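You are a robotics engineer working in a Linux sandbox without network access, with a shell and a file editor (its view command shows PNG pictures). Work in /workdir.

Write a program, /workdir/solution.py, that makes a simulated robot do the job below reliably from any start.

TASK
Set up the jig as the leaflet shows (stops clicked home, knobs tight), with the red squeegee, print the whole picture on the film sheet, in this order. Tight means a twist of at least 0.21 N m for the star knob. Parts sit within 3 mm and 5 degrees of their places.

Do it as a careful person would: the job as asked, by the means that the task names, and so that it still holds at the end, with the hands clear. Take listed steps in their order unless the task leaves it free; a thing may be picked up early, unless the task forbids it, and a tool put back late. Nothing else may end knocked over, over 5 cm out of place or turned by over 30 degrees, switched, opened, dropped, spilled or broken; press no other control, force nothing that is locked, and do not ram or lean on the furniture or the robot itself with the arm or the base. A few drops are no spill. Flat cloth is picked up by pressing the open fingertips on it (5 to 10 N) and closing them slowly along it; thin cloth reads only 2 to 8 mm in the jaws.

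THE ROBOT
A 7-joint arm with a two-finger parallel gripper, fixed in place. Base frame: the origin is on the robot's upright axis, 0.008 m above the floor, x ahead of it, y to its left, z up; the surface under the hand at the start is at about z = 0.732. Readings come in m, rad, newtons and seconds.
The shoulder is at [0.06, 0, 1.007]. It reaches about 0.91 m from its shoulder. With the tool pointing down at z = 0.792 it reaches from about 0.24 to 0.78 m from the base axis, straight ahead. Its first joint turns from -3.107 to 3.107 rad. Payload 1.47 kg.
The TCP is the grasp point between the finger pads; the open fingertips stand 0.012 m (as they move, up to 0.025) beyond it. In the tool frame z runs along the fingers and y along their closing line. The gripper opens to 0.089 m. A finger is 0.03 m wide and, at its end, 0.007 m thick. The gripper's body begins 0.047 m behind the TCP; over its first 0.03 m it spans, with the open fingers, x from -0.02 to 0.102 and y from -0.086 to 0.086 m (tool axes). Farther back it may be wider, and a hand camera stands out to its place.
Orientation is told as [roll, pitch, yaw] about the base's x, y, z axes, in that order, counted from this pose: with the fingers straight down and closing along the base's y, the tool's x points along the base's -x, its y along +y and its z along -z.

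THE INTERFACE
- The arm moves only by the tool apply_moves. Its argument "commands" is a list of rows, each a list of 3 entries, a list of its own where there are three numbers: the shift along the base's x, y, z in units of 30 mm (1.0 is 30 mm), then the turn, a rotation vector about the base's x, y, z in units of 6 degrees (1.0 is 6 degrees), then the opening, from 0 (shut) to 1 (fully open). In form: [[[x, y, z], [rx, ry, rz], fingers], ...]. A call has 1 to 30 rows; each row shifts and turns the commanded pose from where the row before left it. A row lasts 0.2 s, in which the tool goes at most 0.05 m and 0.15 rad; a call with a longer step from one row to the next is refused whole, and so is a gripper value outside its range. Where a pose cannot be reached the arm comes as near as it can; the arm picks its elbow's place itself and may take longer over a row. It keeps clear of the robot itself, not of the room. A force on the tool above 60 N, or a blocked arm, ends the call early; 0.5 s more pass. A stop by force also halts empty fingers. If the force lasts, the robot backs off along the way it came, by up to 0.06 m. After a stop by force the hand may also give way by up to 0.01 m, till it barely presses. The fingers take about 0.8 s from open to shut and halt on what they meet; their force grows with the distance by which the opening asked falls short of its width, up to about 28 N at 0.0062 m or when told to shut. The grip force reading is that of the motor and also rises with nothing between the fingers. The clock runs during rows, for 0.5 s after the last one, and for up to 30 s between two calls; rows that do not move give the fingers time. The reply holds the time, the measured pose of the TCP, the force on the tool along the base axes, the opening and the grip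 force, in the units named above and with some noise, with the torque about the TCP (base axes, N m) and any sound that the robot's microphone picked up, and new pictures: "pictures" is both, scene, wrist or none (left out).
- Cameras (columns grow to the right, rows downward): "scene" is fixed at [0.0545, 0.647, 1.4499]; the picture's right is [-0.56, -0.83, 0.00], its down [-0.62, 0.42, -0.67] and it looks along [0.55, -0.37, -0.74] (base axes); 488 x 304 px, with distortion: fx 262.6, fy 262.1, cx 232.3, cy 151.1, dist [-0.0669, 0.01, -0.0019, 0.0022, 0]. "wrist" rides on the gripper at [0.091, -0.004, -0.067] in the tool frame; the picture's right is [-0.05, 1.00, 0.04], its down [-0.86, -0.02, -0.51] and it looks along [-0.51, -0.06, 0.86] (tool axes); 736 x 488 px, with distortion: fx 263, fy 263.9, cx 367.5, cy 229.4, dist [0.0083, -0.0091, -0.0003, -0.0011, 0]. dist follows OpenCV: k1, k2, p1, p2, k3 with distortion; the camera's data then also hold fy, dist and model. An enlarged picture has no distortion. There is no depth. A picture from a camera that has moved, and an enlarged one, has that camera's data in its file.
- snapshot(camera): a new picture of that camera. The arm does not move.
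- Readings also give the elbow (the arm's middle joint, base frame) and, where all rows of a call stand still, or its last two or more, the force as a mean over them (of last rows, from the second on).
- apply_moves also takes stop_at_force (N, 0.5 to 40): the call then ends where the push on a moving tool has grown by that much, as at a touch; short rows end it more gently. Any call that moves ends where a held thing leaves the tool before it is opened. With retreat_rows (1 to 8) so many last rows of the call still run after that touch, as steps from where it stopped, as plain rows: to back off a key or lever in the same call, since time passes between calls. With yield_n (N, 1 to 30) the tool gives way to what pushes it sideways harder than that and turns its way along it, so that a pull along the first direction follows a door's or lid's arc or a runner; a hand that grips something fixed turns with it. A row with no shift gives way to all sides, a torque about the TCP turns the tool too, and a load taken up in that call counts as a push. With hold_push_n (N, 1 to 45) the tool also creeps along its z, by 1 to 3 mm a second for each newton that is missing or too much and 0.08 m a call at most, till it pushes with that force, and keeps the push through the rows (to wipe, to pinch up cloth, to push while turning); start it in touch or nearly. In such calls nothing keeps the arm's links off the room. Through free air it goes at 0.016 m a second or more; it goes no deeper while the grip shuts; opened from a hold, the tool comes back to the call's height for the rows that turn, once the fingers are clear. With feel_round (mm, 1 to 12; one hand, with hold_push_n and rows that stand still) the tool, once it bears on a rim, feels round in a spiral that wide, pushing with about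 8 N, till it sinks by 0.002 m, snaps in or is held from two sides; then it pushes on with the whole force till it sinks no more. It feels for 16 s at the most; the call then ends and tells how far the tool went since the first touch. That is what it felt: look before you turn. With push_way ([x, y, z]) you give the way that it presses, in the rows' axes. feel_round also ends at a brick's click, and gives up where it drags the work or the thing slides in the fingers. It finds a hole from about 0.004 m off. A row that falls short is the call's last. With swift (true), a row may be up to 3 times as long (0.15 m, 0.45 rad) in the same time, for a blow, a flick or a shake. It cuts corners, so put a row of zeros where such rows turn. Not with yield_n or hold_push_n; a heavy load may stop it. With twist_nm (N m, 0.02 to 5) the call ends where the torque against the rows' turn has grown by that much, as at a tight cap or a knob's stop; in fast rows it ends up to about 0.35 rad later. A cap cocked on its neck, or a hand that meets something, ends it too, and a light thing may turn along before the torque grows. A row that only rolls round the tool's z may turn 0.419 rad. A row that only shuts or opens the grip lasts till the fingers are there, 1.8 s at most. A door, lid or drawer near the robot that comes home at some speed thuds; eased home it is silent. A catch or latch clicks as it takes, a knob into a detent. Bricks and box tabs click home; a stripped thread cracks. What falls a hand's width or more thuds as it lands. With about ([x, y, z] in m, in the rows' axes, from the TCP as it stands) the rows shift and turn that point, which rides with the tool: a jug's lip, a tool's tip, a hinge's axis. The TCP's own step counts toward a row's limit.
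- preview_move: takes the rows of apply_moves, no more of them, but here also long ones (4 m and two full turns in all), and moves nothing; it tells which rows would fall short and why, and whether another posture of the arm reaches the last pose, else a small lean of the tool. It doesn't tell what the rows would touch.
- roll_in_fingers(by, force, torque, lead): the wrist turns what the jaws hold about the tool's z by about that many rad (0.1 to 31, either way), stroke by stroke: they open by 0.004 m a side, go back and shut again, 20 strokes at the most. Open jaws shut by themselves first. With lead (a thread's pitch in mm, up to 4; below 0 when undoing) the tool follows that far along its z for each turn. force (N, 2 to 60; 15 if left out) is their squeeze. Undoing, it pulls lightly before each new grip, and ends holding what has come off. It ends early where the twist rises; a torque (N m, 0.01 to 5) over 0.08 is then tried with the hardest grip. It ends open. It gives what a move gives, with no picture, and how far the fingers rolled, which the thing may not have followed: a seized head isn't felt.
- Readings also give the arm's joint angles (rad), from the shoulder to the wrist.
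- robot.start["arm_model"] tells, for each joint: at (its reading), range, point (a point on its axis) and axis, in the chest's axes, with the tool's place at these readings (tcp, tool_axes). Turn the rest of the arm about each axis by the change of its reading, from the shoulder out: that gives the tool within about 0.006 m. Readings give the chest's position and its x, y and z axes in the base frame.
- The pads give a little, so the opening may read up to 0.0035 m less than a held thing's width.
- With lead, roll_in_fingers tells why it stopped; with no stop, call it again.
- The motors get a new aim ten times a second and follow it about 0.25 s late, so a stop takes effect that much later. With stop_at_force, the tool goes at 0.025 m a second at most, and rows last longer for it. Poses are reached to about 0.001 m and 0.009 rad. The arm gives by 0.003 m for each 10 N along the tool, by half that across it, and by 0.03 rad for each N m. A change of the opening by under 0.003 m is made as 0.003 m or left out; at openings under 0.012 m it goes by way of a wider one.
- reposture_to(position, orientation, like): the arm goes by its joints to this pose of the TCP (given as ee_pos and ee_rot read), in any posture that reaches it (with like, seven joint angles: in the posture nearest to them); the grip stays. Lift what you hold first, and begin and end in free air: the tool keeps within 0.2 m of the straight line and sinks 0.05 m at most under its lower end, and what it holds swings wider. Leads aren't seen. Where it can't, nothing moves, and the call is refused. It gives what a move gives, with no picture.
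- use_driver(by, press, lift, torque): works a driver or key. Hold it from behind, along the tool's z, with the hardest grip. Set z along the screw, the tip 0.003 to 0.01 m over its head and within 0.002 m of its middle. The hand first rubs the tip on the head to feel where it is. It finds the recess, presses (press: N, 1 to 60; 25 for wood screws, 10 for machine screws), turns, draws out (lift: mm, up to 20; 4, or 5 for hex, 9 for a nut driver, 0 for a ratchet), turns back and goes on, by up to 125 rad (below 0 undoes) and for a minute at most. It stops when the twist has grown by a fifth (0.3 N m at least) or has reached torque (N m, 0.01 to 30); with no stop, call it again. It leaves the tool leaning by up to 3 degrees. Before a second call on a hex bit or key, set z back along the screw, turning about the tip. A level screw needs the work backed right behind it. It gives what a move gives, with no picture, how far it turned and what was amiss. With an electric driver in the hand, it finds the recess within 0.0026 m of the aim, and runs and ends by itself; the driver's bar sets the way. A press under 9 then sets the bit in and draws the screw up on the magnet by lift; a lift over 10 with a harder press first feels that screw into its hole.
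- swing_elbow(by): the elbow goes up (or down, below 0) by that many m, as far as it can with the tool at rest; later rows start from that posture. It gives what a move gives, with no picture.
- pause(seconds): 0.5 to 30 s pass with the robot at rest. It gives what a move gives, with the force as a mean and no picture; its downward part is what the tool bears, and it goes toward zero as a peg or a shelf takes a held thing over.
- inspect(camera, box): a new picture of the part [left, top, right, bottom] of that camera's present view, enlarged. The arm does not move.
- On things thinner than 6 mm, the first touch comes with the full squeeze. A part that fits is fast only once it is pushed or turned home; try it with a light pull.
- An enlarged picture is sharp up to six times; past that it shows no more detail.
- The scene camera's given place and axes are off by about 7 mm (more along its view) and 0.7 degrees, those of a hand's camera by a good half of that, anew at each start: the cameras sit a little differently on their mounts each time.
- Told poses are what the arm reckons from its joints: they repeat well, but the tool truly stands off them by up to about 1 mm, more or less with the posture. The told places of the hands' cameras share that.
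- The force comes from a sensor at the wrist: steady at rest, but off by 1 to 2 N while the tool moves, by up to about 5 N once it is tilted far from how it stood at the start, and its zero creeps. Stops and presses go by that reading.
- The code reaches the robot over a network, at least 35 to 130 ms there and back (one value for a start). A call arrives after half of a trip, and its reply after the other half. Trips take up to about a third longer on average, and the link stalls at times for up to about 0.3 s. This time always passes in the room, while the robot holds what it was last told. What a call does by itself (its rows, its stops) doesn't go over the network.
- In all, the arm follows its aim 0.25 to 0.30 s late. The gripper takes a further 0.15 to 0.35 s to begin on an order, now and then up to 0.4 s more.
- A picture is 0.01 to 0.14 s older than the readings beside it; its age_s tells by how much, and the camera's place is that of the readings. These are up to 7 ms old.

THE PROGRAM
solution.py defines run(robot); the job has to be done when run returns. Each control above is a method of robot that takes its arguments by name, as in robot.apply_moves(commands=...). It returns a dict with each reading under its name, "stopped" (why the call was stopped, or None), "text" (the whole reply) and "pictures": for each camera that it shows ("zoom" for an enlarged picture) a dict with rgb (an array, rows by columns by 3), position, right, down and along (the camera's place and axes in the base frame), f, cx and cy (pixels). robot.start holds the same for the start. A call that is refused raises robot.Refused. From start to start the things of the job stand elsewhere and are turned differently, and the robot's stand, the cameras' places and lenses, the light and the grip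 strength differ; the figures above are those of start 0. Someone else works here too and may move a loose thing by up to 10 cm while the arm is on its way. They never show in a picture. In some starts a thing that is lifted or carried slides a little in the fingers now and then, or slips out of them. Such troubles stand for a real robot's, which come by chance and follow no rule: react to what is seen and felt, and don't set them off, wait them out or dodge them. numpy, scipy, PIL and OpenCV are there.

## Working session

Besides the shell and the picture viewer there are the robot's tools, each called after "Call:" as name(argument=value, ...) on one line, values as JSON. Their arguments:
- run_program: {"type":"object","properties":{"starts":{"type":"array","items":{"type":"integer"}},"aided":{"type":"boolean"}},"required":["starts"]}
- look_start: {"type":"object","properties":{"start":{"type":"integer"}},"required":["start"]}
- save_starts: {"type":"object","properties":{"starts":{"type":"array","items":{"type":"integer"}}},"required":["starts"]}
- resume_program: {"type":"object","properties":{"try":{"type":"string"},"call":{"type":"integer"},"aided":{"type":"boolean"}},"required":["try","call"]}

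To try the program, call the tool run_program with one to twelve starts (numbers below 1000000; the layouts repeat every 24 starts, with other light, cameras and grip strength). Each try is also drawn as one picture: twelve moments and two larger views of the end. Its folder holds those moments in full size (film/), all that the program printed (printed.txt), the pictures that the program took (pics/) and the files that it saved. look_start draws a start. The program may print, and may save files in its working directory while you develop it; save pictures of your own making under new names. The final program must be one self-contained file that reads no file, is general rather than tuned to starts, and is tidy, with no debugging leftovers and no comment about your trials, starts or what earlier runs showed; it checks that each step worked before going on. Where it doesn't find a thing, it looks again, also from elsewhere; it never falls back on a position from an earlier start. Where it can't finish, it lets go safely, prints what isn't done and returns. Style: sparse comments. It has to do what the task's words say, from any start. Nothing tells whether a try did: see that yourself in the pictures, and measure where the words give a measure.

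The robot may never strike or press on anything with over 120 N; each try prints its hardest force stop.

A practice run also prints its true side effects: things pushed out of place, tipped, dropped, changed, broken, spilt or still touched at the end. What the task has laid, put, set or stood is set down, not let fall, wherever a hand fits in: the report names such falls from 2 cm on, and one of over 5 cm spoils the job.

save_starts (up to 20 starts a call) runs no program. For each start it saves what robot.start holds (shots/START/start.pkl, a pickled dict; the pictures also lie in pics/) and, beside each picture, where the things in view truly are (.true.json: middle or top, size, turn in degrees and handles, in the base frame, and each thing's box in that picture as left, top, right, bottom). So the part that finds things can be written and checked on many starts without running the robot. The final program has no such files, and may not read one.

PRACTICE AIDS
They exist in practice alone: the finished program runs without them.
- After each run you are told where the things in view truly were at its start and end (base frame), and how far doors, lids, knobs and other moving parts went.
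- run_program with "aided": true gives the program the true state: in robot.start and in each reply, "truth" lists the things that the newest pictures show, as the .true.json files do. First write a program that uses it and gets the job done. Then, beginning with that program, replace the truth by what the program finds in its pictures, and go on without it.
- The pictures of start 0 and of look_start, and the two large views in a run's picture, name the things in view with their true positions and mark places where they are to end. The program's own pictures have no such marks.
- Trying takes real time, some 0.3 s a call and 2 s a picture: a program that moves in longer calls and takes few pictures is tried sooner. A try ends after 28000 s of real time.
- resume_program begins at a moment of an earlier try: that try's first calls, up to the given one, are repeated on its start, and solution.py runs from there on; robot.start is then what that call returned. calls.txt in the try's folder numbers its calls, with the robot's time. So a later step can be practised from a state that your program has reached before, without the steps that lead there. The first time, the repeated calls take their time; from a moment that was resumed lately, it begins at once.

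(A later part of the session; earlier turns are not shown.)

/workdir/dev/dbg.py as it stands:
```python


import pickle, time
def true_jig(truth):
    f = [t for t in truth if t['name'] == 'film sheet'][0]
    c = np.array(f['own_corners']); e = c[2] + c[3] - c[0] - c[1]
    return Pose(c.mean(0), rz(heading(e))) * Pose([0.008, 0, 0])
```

View /workdir/v/a.png

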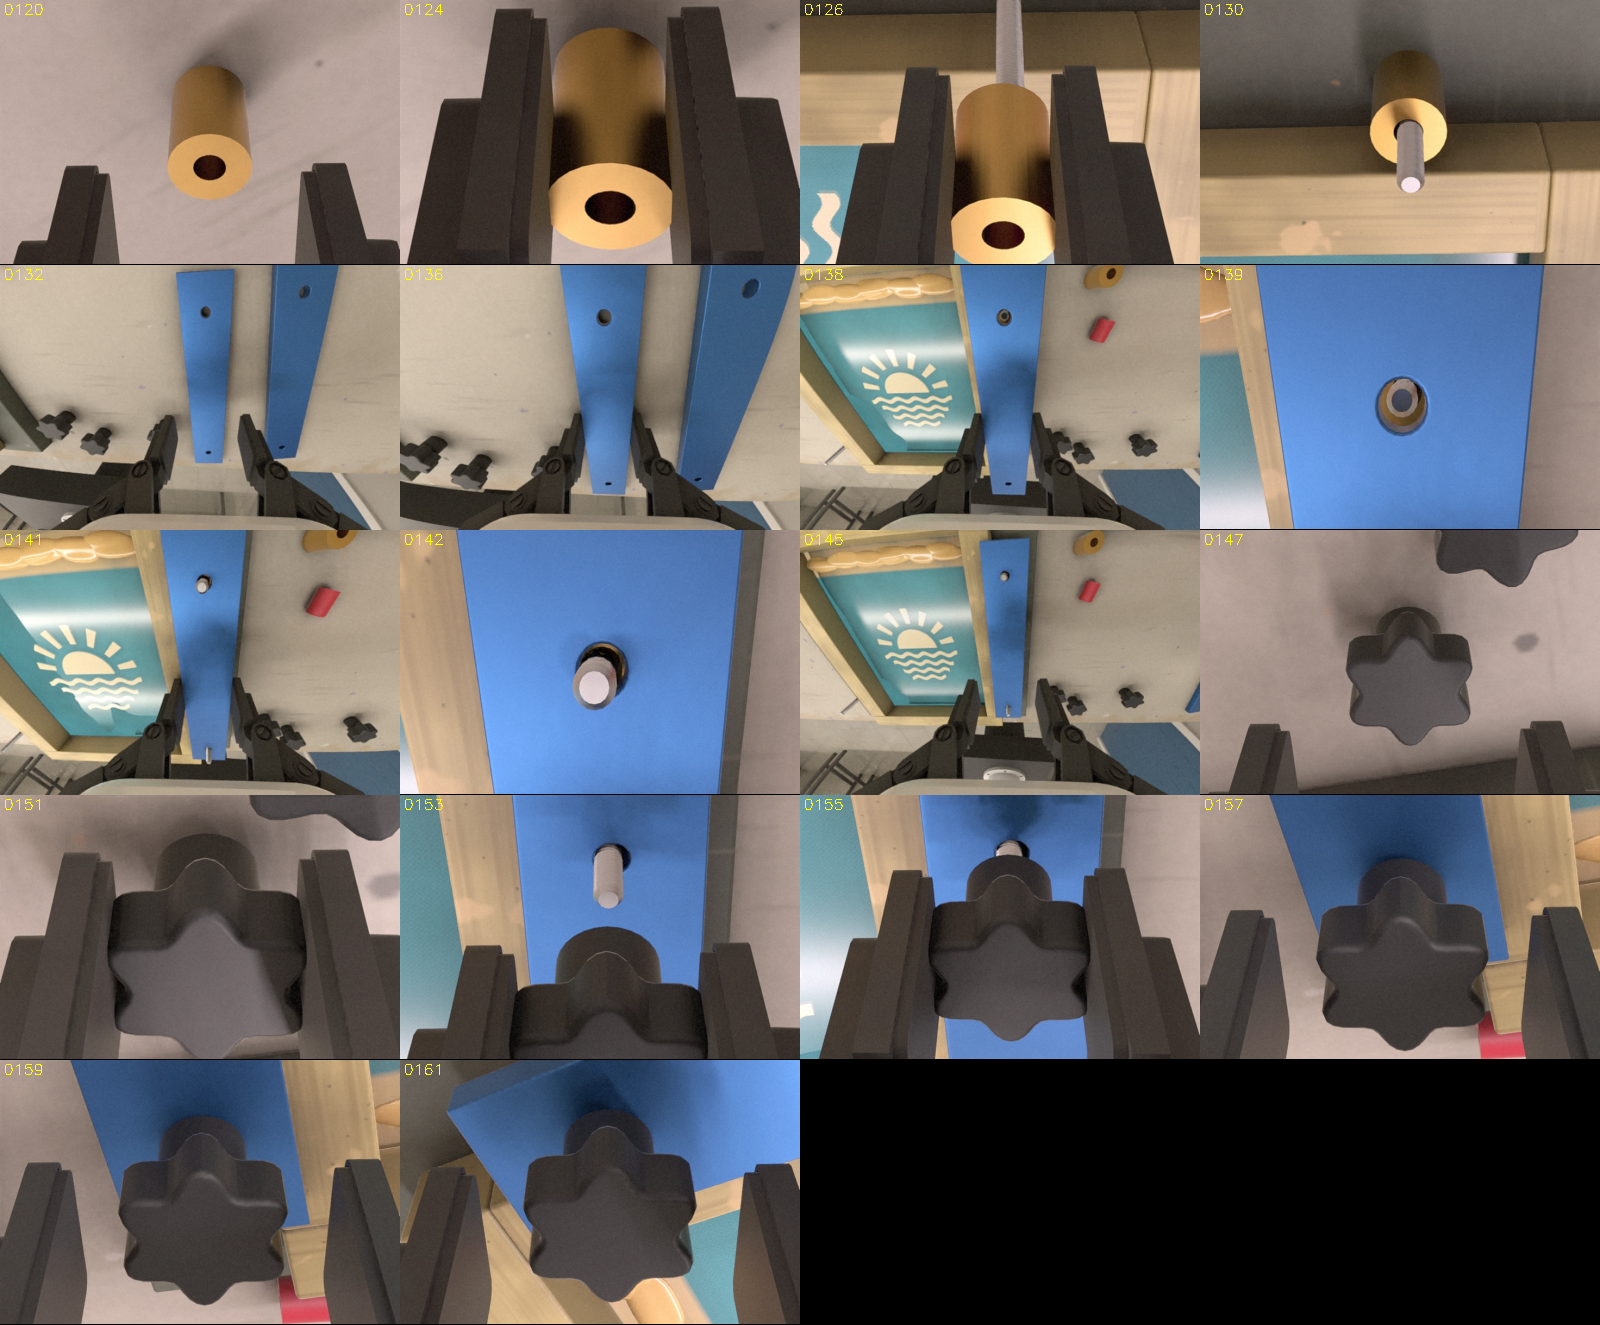

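```bash
cd /workdir && ls && wc -l src/*.py dev/*.py && cat dev/build.sh && cat src/a_core.py src/b_arm.py
```

```text
__pycache__
dev
pics
runs
shots
solution.py
src
start0
v
  145 src/a_core.py
   91 src/b_arm.py
  120 src/c_view.py
   92 src/d_jig.py
  104 src/e_shapes.py
  124 src/f_see.py
  212 src/g_bench.py
   54 src/h_hand.py
   42 src/i_grip.py
   26 src/k_eye.py
  144 src/m_job.py
  105 src/n_handle.py
   35 dev/base0.py
    7 dev/dbg.py
   26 dev/dist.py
   36 dev/lib.py
   15 dev/m.py
   11 dev/p.py
   21 dev/sheet.py
   21 dev/t_see.py
   56 dev/tap.py
   37 dev/x1.py
   11 dev/x_collect.py
   26 dev/x_hand.py
 1561 total
#!/bin/bash
# build.sh [extra file]: debug build
cd /workdir
(for f in src/*.py; do cat $f; echo; echo; done; cat dev/dbg.py dev/tap.py $@) > solution.py
python3 -m py_compile solution.py
"""Sets up the screen printing jig and prints the picture on the film sheet."""
import itertools

import cv2
import numpy as np
from scipy import ndimage
from scipy.optimize import least_squares, minimize
from scipy.spatial.transform import Rotation

MM = 0.001
UP = np.array([0.0, 0.0, 1.0])
TOOL_DOWN = np.diag([-1.0, 1.0, -1.0])
OPEN = 0.0888


class Failed(Exception):
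    """A step did not work; it may be tried again."""


def vec(*v):
    return np.array(v, float)


def unit(v):
    return v / np.maximum(np.linalg.norm(v, axis=-1, keepdims=True), 1e-12)


def norm(v):
    return float(np.linalg.norm(v))


def wrap(a, period=2 * np.pi):
    return (a + period / 2) % period - period / 2


def turn(v):
    return Rotation.from_rotvec(v).as_matrix()


def turn_of(R):
    return Rotation.from_matrix(R).as_rotvec()


def rz(a):
    return turn([0, 0, a])


def heading(v):
    return float(np.arctan2(v[1], v[0]))


def level(a):
    return vec(np.cos(a), np.sin(a), 0)


def tool_axes(yaw, lean=0.0):
    """Fingers down, the camera looking toward yaw; a positive lean swings the hand away from its camera side."""
    return rz(yaw) @ turn([0, lean, 0]) @ TOOL_DOWN


def tip_reach(width):
    """How far the fingertips stand beyond the TCP at this opening."""
    return np.sqrt(0.055 ** 2 - (width / 2 - 0.0089) ** 2) - 0.030


class Pose:
    def __init__(self, p=(0, 0, 0), R=None):
        self.p = np.array(p, float)
        self.R = np.eye(3) if R is None else np.array(R, float)

    def __call__(self, points):
        return np.asarray(points, float) @ self.R.T + self.p

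    def __mul__(self, other):
        return Pose(self(other.p), self.R @ other.R)

    def local(self, points):
        return (np.asarray(points, float) - self.p) @ self.R

    def inv(self):
        return Pose(-self.p @ self.R, self.R.T)

    def shifted(self, d):
        return Pose(self.p + d, self.R)

    def raised(self, h):
        return self.shifted(h * UP)

    @property
    def yaw(self):
        return heading(self.R[:, 0])


class Kinematics:
    def __init__(self, start):
        model = start["arm_model"]
        chest = Pose(start["chest position"], np.array(start["chest axes"]).T)
        self.at = np.array(model["at"])
        self.range = np.array(model["range"])
        self.points = chest(model["point"])
        self.axes = unit(np.array(model["axis"]) @ chest.R.T)
        self.tool = chest * Pose(model["tcp"], np.array(model["tool_axes"]).T)
        self.shoulder = self.points[1]

    def forward(self, q):
        turns = Rotation.from_rotvec(self.axes * (q - self.at)[:, None]).as_matrix()
        R, t = np.eye(3), np.zeros(3)
        points, axes = np.empty((7, 3)), np.empty((7, 3))
        for i in range(7):
            points[i], axes[i] = R @ self.points[i] + t, R @ self.axes[i]
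            R = R @ turns[i]
            t = points[i] - R @ self.points[i]
        return Pose(t, R) * self.tool, points, axes

    def bearing(self, p):
        return heading(p - self.shoulder)

    def radius(self, p):
        return norm((p - self.shoulder)[:2])

    def solve(self, pose, margin=0.12):
        """Joint angles with the elbow up that reach the pose with room to spare, or None."""
        bearing = self.bearing(pose.p - 0.247 * pose.R[:, 2])
        q = vec(bearing, 0.2, 0, 1.7, 0, 1.2, wrap(bearing - split(pose.R)[0] + np.pi))
        free = [0, 1, 3, 4, 5, 6]
        for _ in range(25):
            tool, points, axes = self.forward(q)
            error = np.r_[pose.p - tool.p, 0.3 * turn_of(pose.R @ tool.R.T)]
            if norm(error) < 1e-4:
                break
            J = np.c_[np.cross(axes, tool.p - points), 0.3 * axes].T[:, free]
            step = np.linalg.solve(J.T @ J + 1e-5 * np.eye(6), J.T @ error)
            q[free] += step * min(1.0, 0.5 / np.abs(step).max())
        else:
            return None
        q[6] = wrap(q[6])
        inside = np.all(q > self.range[:, 0] + margin) and np.all(q < self.range[:, 1] - margin)
        return q if inside else None


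def split(R):
    """Tool axes as a yaw and the level rotation vector that then leans the tool."""
    axis = np.cross(-UP, R[:, 2])
    lean = unit(axis) * np.arctan2(norm(axis), -R[2, 2])
    return heading((turn(-lean) @ R @ TOOL_DOWN)[:, 0]), lean
OUT_OF_REACH = "out of reach"


class Arm:
    def __init__(self, robot):
        self.robot = robot
        self.kin = Kinematics(robot.start)
        self.heard = []
        self.read(robot.start)
        self.aim = self.pose
        self.opening = OPEN

    def read(self, reply):
        self.reply = reply
        self.pose = Pose(reply["ee_pos"], Rotation.from_euler("xyz", reply["ee_rot"]).as_matrix() @ TOOL_DOWN)
        self.width = reply["grip_width"]
        self.force = np.array(reply["force"])
        self.torque = np.array(reply["ft_torque"])
        self.joints = np.array(reply["joint angles"])
        self.heard += [line for line in reply["text"].splitlines() if line.startswith("heard")]
        return reply

    def row(self, a, b):
        return [((b.p - a.p) / 0.03).tolist(), (np.degrees(turn_of(b.R @ a.R.T)) / 6).tolist(),
                float(np.clip(self.opening / OPEN, 0, 1))]

    def follow(self, path, rest=0, **options):
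        """Runs through the poses, one a row. Returns why the arm stopped early, or None."""
        path = list(path) + [path[-1]] * rest
        for i in range(0, len(path), 30):
            part = path[i:i + 30]
            rows = [self.row(a, b) for a, b in zip([self.aim] + part, part)]
            self.read(self.robot.apply_moves(commands=rows, **options))
            self.aim = part[-1]
            if self.reply["stopped"] or OUT_OF_REACH in self.reply["text"]:
                self.aim = self.pose
                return self.reply["stopped"] or OUT_OF_REACH
        return None

    @staticmethod
    def line(a, b, step=0.04, swing=0.13):
        spin = turn_of(b.R @ a.R.T)
        n = int(max(norm(b.p - a.p) / step, norm(spin) / swing)) + 1
        return [Pose(a.p + s * (b.p - a.p), turn(s * spin) @ a.R) for s in np.arange(1, n + 1) / n]

    def arc(self, a, b, step=0.04, swing=0.13):
        """A way round the shoulder on which the last joint stays within its range."""
        def polar(pose, q):
            yaw, lean = split(pose.R)
            wrist = self.kin.bearing(pose.p - 0.247 * pose.R[:, 2])
            roll = wrap(wrist - yaw + np.pi)
            if q is not None:
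                roll = q[6] + wrap(roll - q[6])
            return np.r_[self.kin.bearing(pose.p), self.kin.radius(pose.p), pose.p[2], wrist - roll + np.pi, lean]

        def pose_at(s):
            v = u + s * (w - u)
            p = self.kin.shoulder + v[1] * level(v[0])
            return Pose([p[0], p[1], v[2]], turn(v[4:]) @ rz(v[3]) @ TOOL_DOWN)

        u, w = polar(a, self.joints), polar(b, self.kin.solve(b, 0.0))
        d = w - u
        length = norm([d[0] * max(u[1], w[1]), d[1], d[2]])
        n = int(max(length / step, (abs(d[3]) + norm(d[4:])) / swing)) + 1
        return [pose_at(s) for s in np.arange(1, n + 1) / n]

    def move(self, goal, step=0.04, swing=0.13, rest=0, **options):
        return self.follow(self.line(self.aim, goal, step, swing), rest, **options)

    def settle(self, goal, within=0.0002):
        """Moves to the pose and takes out what the joints' friction leaves of the error."""
        self.move(goal, 0.01, 0.05, 1)
        for _ in range(5):
            miss, twist = goal.p - self.pose.p, turn_of(goal.R @ self.pose.R.T)
            if norm(miss[:2]) < within and norm(twist) < 15 * within or norm(miss) > 0.003:
                return
            self.follow([Pose(self.aim.p + 0.6 * miss, turn(0.6 * twist) @ self.aim.R)])

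    def jaws(self, opening):
        self.opening = opening
        self.follow([self.aim])

    def reposture(self, goal):
        q = self.kin.solve(goal, 0.0)
        angles = Rotation.from_matrix(goal.R @ TOOL_DOWN).as_euler("xyz")
        like = {} if q is None else {"like": q.tolist()}
        try:
            self.read(self.robot.reposture_to(position=goal.p.tolist(), orientation=angles.tolist(), **like))
        except self.robot.Refused:
            raise Failed("no posture reaches that place")
        self.aim = self.pose
```

```bash
cd /workdir && cat src/c_view.py src/d_jig.py src/e_shapes.py
```

```text
def box_corners(x, y, z):
    return np.array(list(itertools.product(x, y, z)), float)


def hand_pieces(width):
    """The fingers and their links as convex pieces in the tool frame."""
    tip, h = tip_reach(width), width / 2
    pieces = []
    for s in (-1, 1):
        pieces.append(np.r_[box_corners((-0.015, 0.015), (s * h, s * (h + 0.007)), [tip]),
                            box_corners((-0.016, 0.016), (s * h, s * (h + 0.014)), [tip - 0.042])])
        pieces.append(np.r_[box_corners((-0.016, 0.016), (s * (h + 0.002), s * (h + 0.018)), [tip - 0.038]),
                            box_corners((-0.018, 0.018), (s * (h + 0.002), s * (h + 0.040)), [tip - 0.062]),
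                            box_corners((-0.018, 0.018), (s * 0.012, s * 0.055), [-0.095])])
    return pieces


class View:
    """A picture with its camera. The told place of the camera is corrected by `mount`."""

    def __init__(self, picture, mount=None, tool=None, width=OPEN):
        self.rgb = np.asarray(picture["rgb"], np.float32)
        self.size = vec(*self.rgb.shape[1::-1])
        u, _, vt = np.linalg.svd(np.c_[picture["right"], picture["down"], picture["along"]])
        self.told = Pose(picture["position"], u @ vt)
        self.f = vec(picture["f"], picture.get("fy", picture["f"]))
        self.centre = vec(picture["cx"], picture["cy"])
        self.dist = np.array(picture.get("dist", np.zeros(5)), float)
        self.tool, self.width = tool, width
        self.remount(mount or Pose())

    def remount(self, mount):
        self.pose = self.told * mount
        self.clear = np.ones(self.rgb.shape[:2], np.uint8)
        if self.tool is not None:
            body = box_corners((-0.02, 0.022), (-0.04, 0.04), (-0.045, -0.08))
            for piece in hand_pieces(self.width) + [body]:
                hull = cv2.convexHull(np.round(self.project(self.tool(piece))).astype(np.int32))
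                cv2.fillConvexPoly(self.clear, hull, 0)
                cv2.polylines(self.clear, [hull], True, 0, int(self.f[0] * 0.035))

    def bend(self, xy):
        k1, k2, p1, p2, k3 = self.dist
        x, y = xy[..., 0], xy[..., 1]
        r2 = np.minimum(x * x + y * y, 1.3 * np.sum((self.size / 2 / self.f) ** 2))
        k = 1 + r2 * (k1 + r2 * (k2 + r2 * k3))
        return np.stack([x * k + 2 * p1 * x * y + p2 * (r2 + 2 * x * x),
                         y * k + p1 * (r2 + 2 * y * y) + 2 * p2 * x * y], -1)

    def project(self, points, pose=None):
        q = (pose or self.pose).local(points)
        xy = q[..., :2] / np.maximum(q[..., 2:], 0.1 * np.abs(q[..., :2]).max(-1, keepdims=True) + 1e-9)
        return self.bend(xy) * self.f + self.centre

    def rays(self, pixels):
        seen = (np.asarray(pixels, float) - self.centre) / self.f
        xy = seen.copy()
        for _ in range(12):
            xy += 0.8 * (seen - self.bend(xy))
        return unit(np.concatenate([xy, np.ones_like(xy[..., :1])], -1) @ self.pose.R.T)

    def on_level(self, pixels, z):
        rays = self.rays(pixels)
        return self.pose.p + rays * ((z - self.pose.p[2]) / np.minimum(rays[..., 2:], -1e-3))

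    @staticmethod
    def sample(image, pixels, how=cv2.INTER_LINEAR):
        flat = pixels.reshape(-1, 2).astype(np.float32)
        grid = np.resize(flat, (len(flat) // 512 + 1, 512, 2))
        out = cv2.remap(image, grid, None, how, borderMode=cv2.BORDER_REPLICATE)
        return out.reshape(-1, *image.shape[2:])[:len(flat)].reshape(*pixels.shape[:-1], *image.shape[2:])

    def shows(self, pixels, margin=2):
        inside = np.all((pixels >= margin) & (pixels <= self.size - 1 - margin), -1)
        return inside & (self.sample(self.clear, pixels, cv2.INTER_NEAREST) > 0)

    def plan(self, frame, xs, ys, image=None):
        """The picture laid flat on the frame's xy plane, indexed [x, y], and where it is valid."""
        x, y = np.meshgrid(xs, ys, indexing="ij")
        pixels = self.project(frame(np.stack([x, y, 0 * x], -1)))
        return self.sample(self.rgb if image is None else image, pixels), self.shows(pixels)

    def find_edges(self, image, pixels, normals, reach):
        """Along each normal, the place within reach where the image drops most steeply, and by how much."""
        step = max(0.5, reach / 40)
        offsets = np.arange(-int(reach / step) - 4, int(reach / step) + 5) * step
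        spots = pixels[:, None] + normals[:, None] * offsets[:, None]
        slope = -ndimage.gaussian_filter1d(self.sample(image, spots), 1.6, axis=1, order=1, mode="nearest") / step
        best = 3 + slope[:, 3:-3].argmax(1)
        a, b, c = (slope[np.arange(len(best)), best + k] for k in (-1, 0, 1))
        shift = offsets[best] + step * np.clip(0.5 * (a - c) / np.minimum(a - 2 * b + c, -1e-9), -1, 1)
        found = pixels + normals * shift[:, None]
        good = self.shows(pixels) & self.shows(found, 4) & (b >= a) & (b >= c)
        return found, np.where(good, b, 0.0)

    def edge_normals(self, points, tangents, outward):
        pixels = self.project(points)
        along = unit(self.project(points + 1e-4 * tangents) - pixels)
        normals = np.c_[along[:, 1], -along[:, 0]]
        return pixels, normals * np.sign(np.sum(normals * (self.project(points + 1e-4 * outward) - pixels), 1))[:, None]


def rectangle_edges(x, y, z, gap=0.004, trim=0.005):
    """Points along a level rectangle's sides, with their tangents and outward directions."""
    corners = np.array([(x[0], y[0], z), (x[1], y[0], z), (x[1], y[1], z), (x[0], y[1], z)], float)
    rows = []
    for a, b in zip(corners, np.roll(corners, -1, 0)):
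        t = unit(b - a)
        for s in np.linspace(trim, norm(b - a) - trim, max(3, int(norm(b - a) / gap))):
            rows.append((a + s * t, t, np.cross(t, UP)))
    return np.array(rows)


def robust_fit(misses, x, scale, priors=0):
    """Least squares that heeds outliers little; the last few residuals are priors and keep their weight."""
    for widen in (6, 2, 1):
        weight = 1 / np.hypot(1, misses(x) / (scale * widen))
        weight[len(weight) - priors:] = 1
        x = least_squares(lambda v: misses(v) * weight, x, x_scale="jac", max_nfev=4).x
    return x
# The jig's frame: origin on the plate midway between the strips, x toward the end with two pins.
PLATE = (-0.155, 0.168), (-0.160, 0.160)
PLATE_HEIGHT = 0.018
FILM = (-0.118, 0.102), (-0.085, 0.085)
STRIPS = [((-0.140, 0.140), (y - 0.009, y + 0.009)) for y in (-0.104, 0.104)]
STRIP_HEIGHT = 0.003
PINS = [vec(0.153, 0.060, 0), vec(0.153, -0.060, 0), vec(0, 0.123, 0)]
PIN_HEIGHT = 0.014
STUDS = [vec(x, y, 0) for y in (0.127, -0.127) for x in (0.085, -0.085)]
STUD_HEIGHT = 0.050


def within(x, y, box, grow=0.0):
    (x0, x1), (y0, y1) = box
    return (x > x0 - grow) & (x < x1 + grow) & (y > y0 - grow) & (y < y1 + grow)


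def best_match(plan, xs, ys, paint, radius, yaws):
    """Where the pattern paint(x, y) suits the plan best, as (score, x, y, yaw)."""
    cell = xs[1] - xs[0]
    n = int(radius / cell)
    x, y = np.meshgrid(*[np.arange(-n, n + 1) * cell] * 2, indexing="ij")
    best = (-np.inf,)
    for yaw in yaws:
        c, s = np.cos(yaw), np.sin(yaw)
        pattern = paint(c * x + s * y, c * y - s * x).astype(np.float32)
        score = cv2.filter2D(plan.astype(np.float32), -1, pattern, borderType=cv2.BORDER_CONSTANT)
        i, j = np.unravel_index(score.argmax(), score.shape)
        best = max(best, (score[i, j] / np.sum(pattern ** 2), xs[i], ys[j], yaw))
    return best


def spot_jig(view, z):
    """A first guess of the jig's pose from the bright sheet and strips on the dark plate, and its score."""
    def detail(image, valid):
        weight = valid.astype(np.float32)
        mean = cv2.GaussianBlur(image * weight, (0, 0), 5) / (cv2.GaussianBlur(weight, (0, 0), 5) + 1e-6)
        return np.clip(cv2.GaussianBlur((image - mean) * weight, (0, 0), 1), -0.3, 0.3)

    def paint(x, y):
        shade = 1.2 * within(x, y, FILM) + 0.7 * (sum(within(x, y, s) for s in STRIPS) - 1 * within(x, y, PLATE))
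        return detail(shade.astype(np.float32), x < 9) * within(x, y, PLATE, 0.015)

    xs, ys = np.arange(-0.2, 0.9, 0.005), np.arange(-0.8, 0.8, 0.005)
    plan, valid = view.plan(Pose([0, 0, z]), xs, ys, np.log(view.rgb.mean(2) + 5))
    score, x, y, yaw = best_match(detail(plan, valid), xs, ys, paint, 0.26, np.radians(np.arange(0, 360, 3)))
    return score, Pose([x, y, z], rz(yaw))


def jig_edges(eye):
    """Edges from bright to dark that show from the eye's place in the jig's frame."""
    rim = rectangle_edges(*PLATE, 0, 0.006)
    rim = rim[np.sum((eye - rim[:, 0]) * rim[:, 2], 1) < -0.01] * vec(1, 1, -1)[:, None]
    strips = [rectangle_edges(*s, STRIP_HEIGHT, 0.003, 0.004) for s in STRIPS]
    film = rectangle_edges(*FILM, 0.0013)
    edges = np.concatenate([film, rim] + strips)
    return edges, np.arange(len(edges)) < len(film)


def fit_jig(views, jig, mount, reaches=(14, 5, 2, 2), free_mount=True):
    """Fits the jig's pose, and the camera's place on the hand, to the edges. Also gives the share that fits."""
    def unpack(x):
        return Pose(jig.p + x[:3], turn(x[3:6]) @ jig.R), mount * Pose(x[6:9], turn(x[9:12]))

    def misses(x):
        place, correction = unpack(x)
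        sheet = Pose([x[12], x[13], 0], rz(x[14]))
        out = []
        for view, points, on_film, found, normals in seen:
            points = np.where(on_film[:, None], sheet(points), points)
            pixels = view.project(place(points), view.told * correction)
            out.append(np.sum((pixels - found) * normals, 1) + np.where(on_film, x[15], x[16]))
        return np.concatenate(out + [0.3 * x / spread])

    spread = np.r_[[1] * 3, 0.0005, 0.0005, 1, [0.004 if free_mount else 1e-6] * 6, [0.001] * 3, 0.3, 0.3]
    x = np.zeros(len(spread))
    for reach in reaches:
        place, correction = unpack(x)
        seen, sought = [], 0
        for view in views:
            view.remount(correction)
            edges, on_film = jig_edges(place.local(view.pose.p))
            pixels, normals = view.edge_normals(place(edges[:, 0]), edges[:, 1] @ place.R.T, edges[:, 2] @ place.R.T)
            found, strength = view.find_edges(view.rgb.mean(2), pixels, normals, reach)
            good = strength > 5
            sought += view.shows(pixels).sum()
            seen.append((view, edges[good, 0], on_film[good], found[good], normals[good]))
        x = robust_fit(misses, x, 0.1 * reach + 0.1, len(x))
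    place, correction = unpack(x)
    for view in views:
        view.remount(correction)
    return place, correction, np.sum(np.abs(misses(x)[:-len(x)]) < 1.0) / max(sought, 200)
def rings(*profile, sides=40):
    angles = np.arange(sides) * 2 * np.pi / sides
    return np.array([(r * np.cos(a), r * np.sin(a), z) for r, z in profile for a in angles]) * MM


def knob_pieces():
    angles = np.radians(np.arange(-18, 19, 4.5))
    lobe = np.array([(14.3 + 2.0 * np.cos(6 * a)) * level(a) for a in angles] + [vec(8, 7.5, 0), vec(8, -7.5, 0)]) * MM
    lobe = np.r_[lobe - 1.0 * MM * UP, lobe + 12.5 * MM * UP]
    return [rings((8, -13), (8, 0)), rings((12.3, -1), (12.3, 12.5))] + [lobe @ rz(k * np.pi / 3) for k in range(6)]


def centred(x, y, z):
    return (-x / 2, x / 2), (-y / 2, y / 2), (-z / 2, z / 2)


# Each thing in its own frame: round ones about z, a stop's hole toward -z, the screen's ink toward +x.
ROUND = {"stop": (0.008, 0.021), "spacer": (0.009, 0.027), "knob": (0.0165, 0.026)}
BOXES = {
    "bar": [centred(0.220, 0.040, 0.009)],
    "screen": [((-0.145, 0.145), (y - 0.0125, y + 0.0125), (-0.0125, 0.0125)) for y in (-0.1025, 0.1025)]
    + [((x - 0.0125, x + 0.0125), (-0.115, 0.115), (-0.0125, 0.0125)) for x in (-0.1325, 0.1325)]
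    + [((-0.125, 0.125), (-0.095, 0.095), (-0.0125, -0.012))],
    "squeegee": [((-0.011, 0.011), (-0.075, 0.075), (-0.025, 0.049))],
    "holder": [((-0.031, 0.031), (-0.089, 0.089), (0, 0.009))]
    + [((-0.031, 0.031), (y - 0.016, y + 0.016), (0, 0.056)) for y in (-0.073, 0.073)],
    "leaflet": [((-0.004, 0.29), (-0.199, 0.199), (-0.06, 0.003))],
    "jig": [PLATE + ((-PLATE_HEIGHT, 0),)] + [strip + ((0, STRIP_HEIGHT),) for strip in STRIPS]
    + [((p[0] - 0.003, p[0] + 0.003), (p[1] - 0.003, p[1] + 0.003), (0, h))
       for places, h in ((PINS, PIN_HEIGHT), (STUDS, STUD_HEIGHT)) for p in places],
}
PIECES = {"stop": [rings((8, -10.5), (8, 9.2), (7, 10.5))], "spacer": [rings((9, -13.5), (9, 13.5))],
          "knob": knob_pieces(), **{kind: [box_corners(*b) for b in boxes] for kind, boxes in BOXES.items()}}
MESH = (-0.120, 0.095), (-0.090, 0.090)
ON_SIDE = turn([0, np.pi / 2, 0])


class Thing:
    def __init__(self, kind, pose, quality=1.0, size=1.0):
        self.kind, self.pose, self.quality = kind, pose, quality
        self.boxes = size * np.array(BOXES.get(kind, []))
        self.pieces = [size * piece for piece in PIECES[kind]]
        self.corners = np.concatenate(self.pieces)
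        self.fixed = kind in ("jig", "holder", "leaflet")
        self.way_known = False
        self.failures = 0

    @property
    def lying(self):
        return self.kind in ROUND and abs(self.pose.R[2, 2]) < 0.7

    def distance(self, points):
        """How far the points are from the thing; below zero within it."""
        q = self.pose.local(points)
        if self.kind in ROUND:
            radius, height = ROUND[self.kind]
            gaps = [np.c_[np.hypot(q[:, 0], q[:, 1]) - radius, np.abs(q[:, 2]) - height / 2]]
        else:
            gaps = [np.maximum(np.min(box, 1) - q, q - np.max(box, 1)) for box in self.boxes]
        return np.min([np.linalg.norm(np.maximum(g, 0), axis=1) + np.minimum(g.max(1), 0) for g in gaps], 0)

    def points(self):
        if self.kind in ROUND:
            radius, height = np.array(ROUND[self.kind]) / MM
            return rings(*[(radius, z) for z in np.linspace(-height / 2, height / 2, 5)], sides=16)
        return np.concatenate([skin((x, y, z[0]), (x, y, z[1]), 0.012) for x, y, z in self.boxes])

    def hulls(self, view):
        for piece in self.pieces:
            if view.pose.local(self.pose(piece))[:, 2].max() > 0:
                pixels = view.project(self.pose(piece))
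                order = cv2.convexHull(pixels.astype(np.float32), returnPoints=False)[:, 0]
                yield piece[order], pixels[order]

    def mask(self, view, grow=0.0):
        mask = np.zeros(view.rgb.shape[:2], np.uint8)
        rim = int(min(2 * grow * view.f[0] / max(view.pose.local(self.pose.p)[2], 0.1), 200))
        for _, pixels in self.hulls(view):
            hull = np.round(pixels).astype(np.int32)
            cv2.fillConvexPoly(mask, hull, 1)
            if rim:
                cv2.polylines(mask, [hull], True, 1, rim)
        return mask > 0

    def outline(self, view, count=120):
        """Points of the thing, in its own frame, that lie on its outline in the view, with the normals there."""
        hulls = list(self.hulls(view))
        if not hulls:
            return np.zeros((0, 3)), np.zeros((0, 2))
        sides = [np.roll(pixels, -1, 0) - pixels for _, pixels in hulls]
        normals = [unit(np.c_[side[:, 1], -side[:, 0]]) for side in sides]
        all_points, all_normals = [], []
        for k, (corners, _) in enumerate(hulls):
            ends = np.r_[0, np.cumsum(np.linalg.norm(sides[k], axis=1))]
            at = np.interp(np.linspace(0, ends[-1], count, endpoint=False), ends, np.arange(len(ends)))
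            i, share = at.astype(int) % len(corners), at[:, None] % 1
            points = corners[i] * (1 - share) + np.roll(corners, -1, 0)[i] * share
            pixels = view.project(self.pose(points)) + 0.3 * normals[k][i]
            free = np.ones(count, bool)
            for (_, other), n in zip(hulls, normals):
                free &= (pixels @ n.T - np.sum(other * n, 1)).max(1) > 0
            all_points.append(points[free])
            all_normals.append(normals[k][i][free])
        return np.concatenate(all_points), np.concatenate(all_normals)
```

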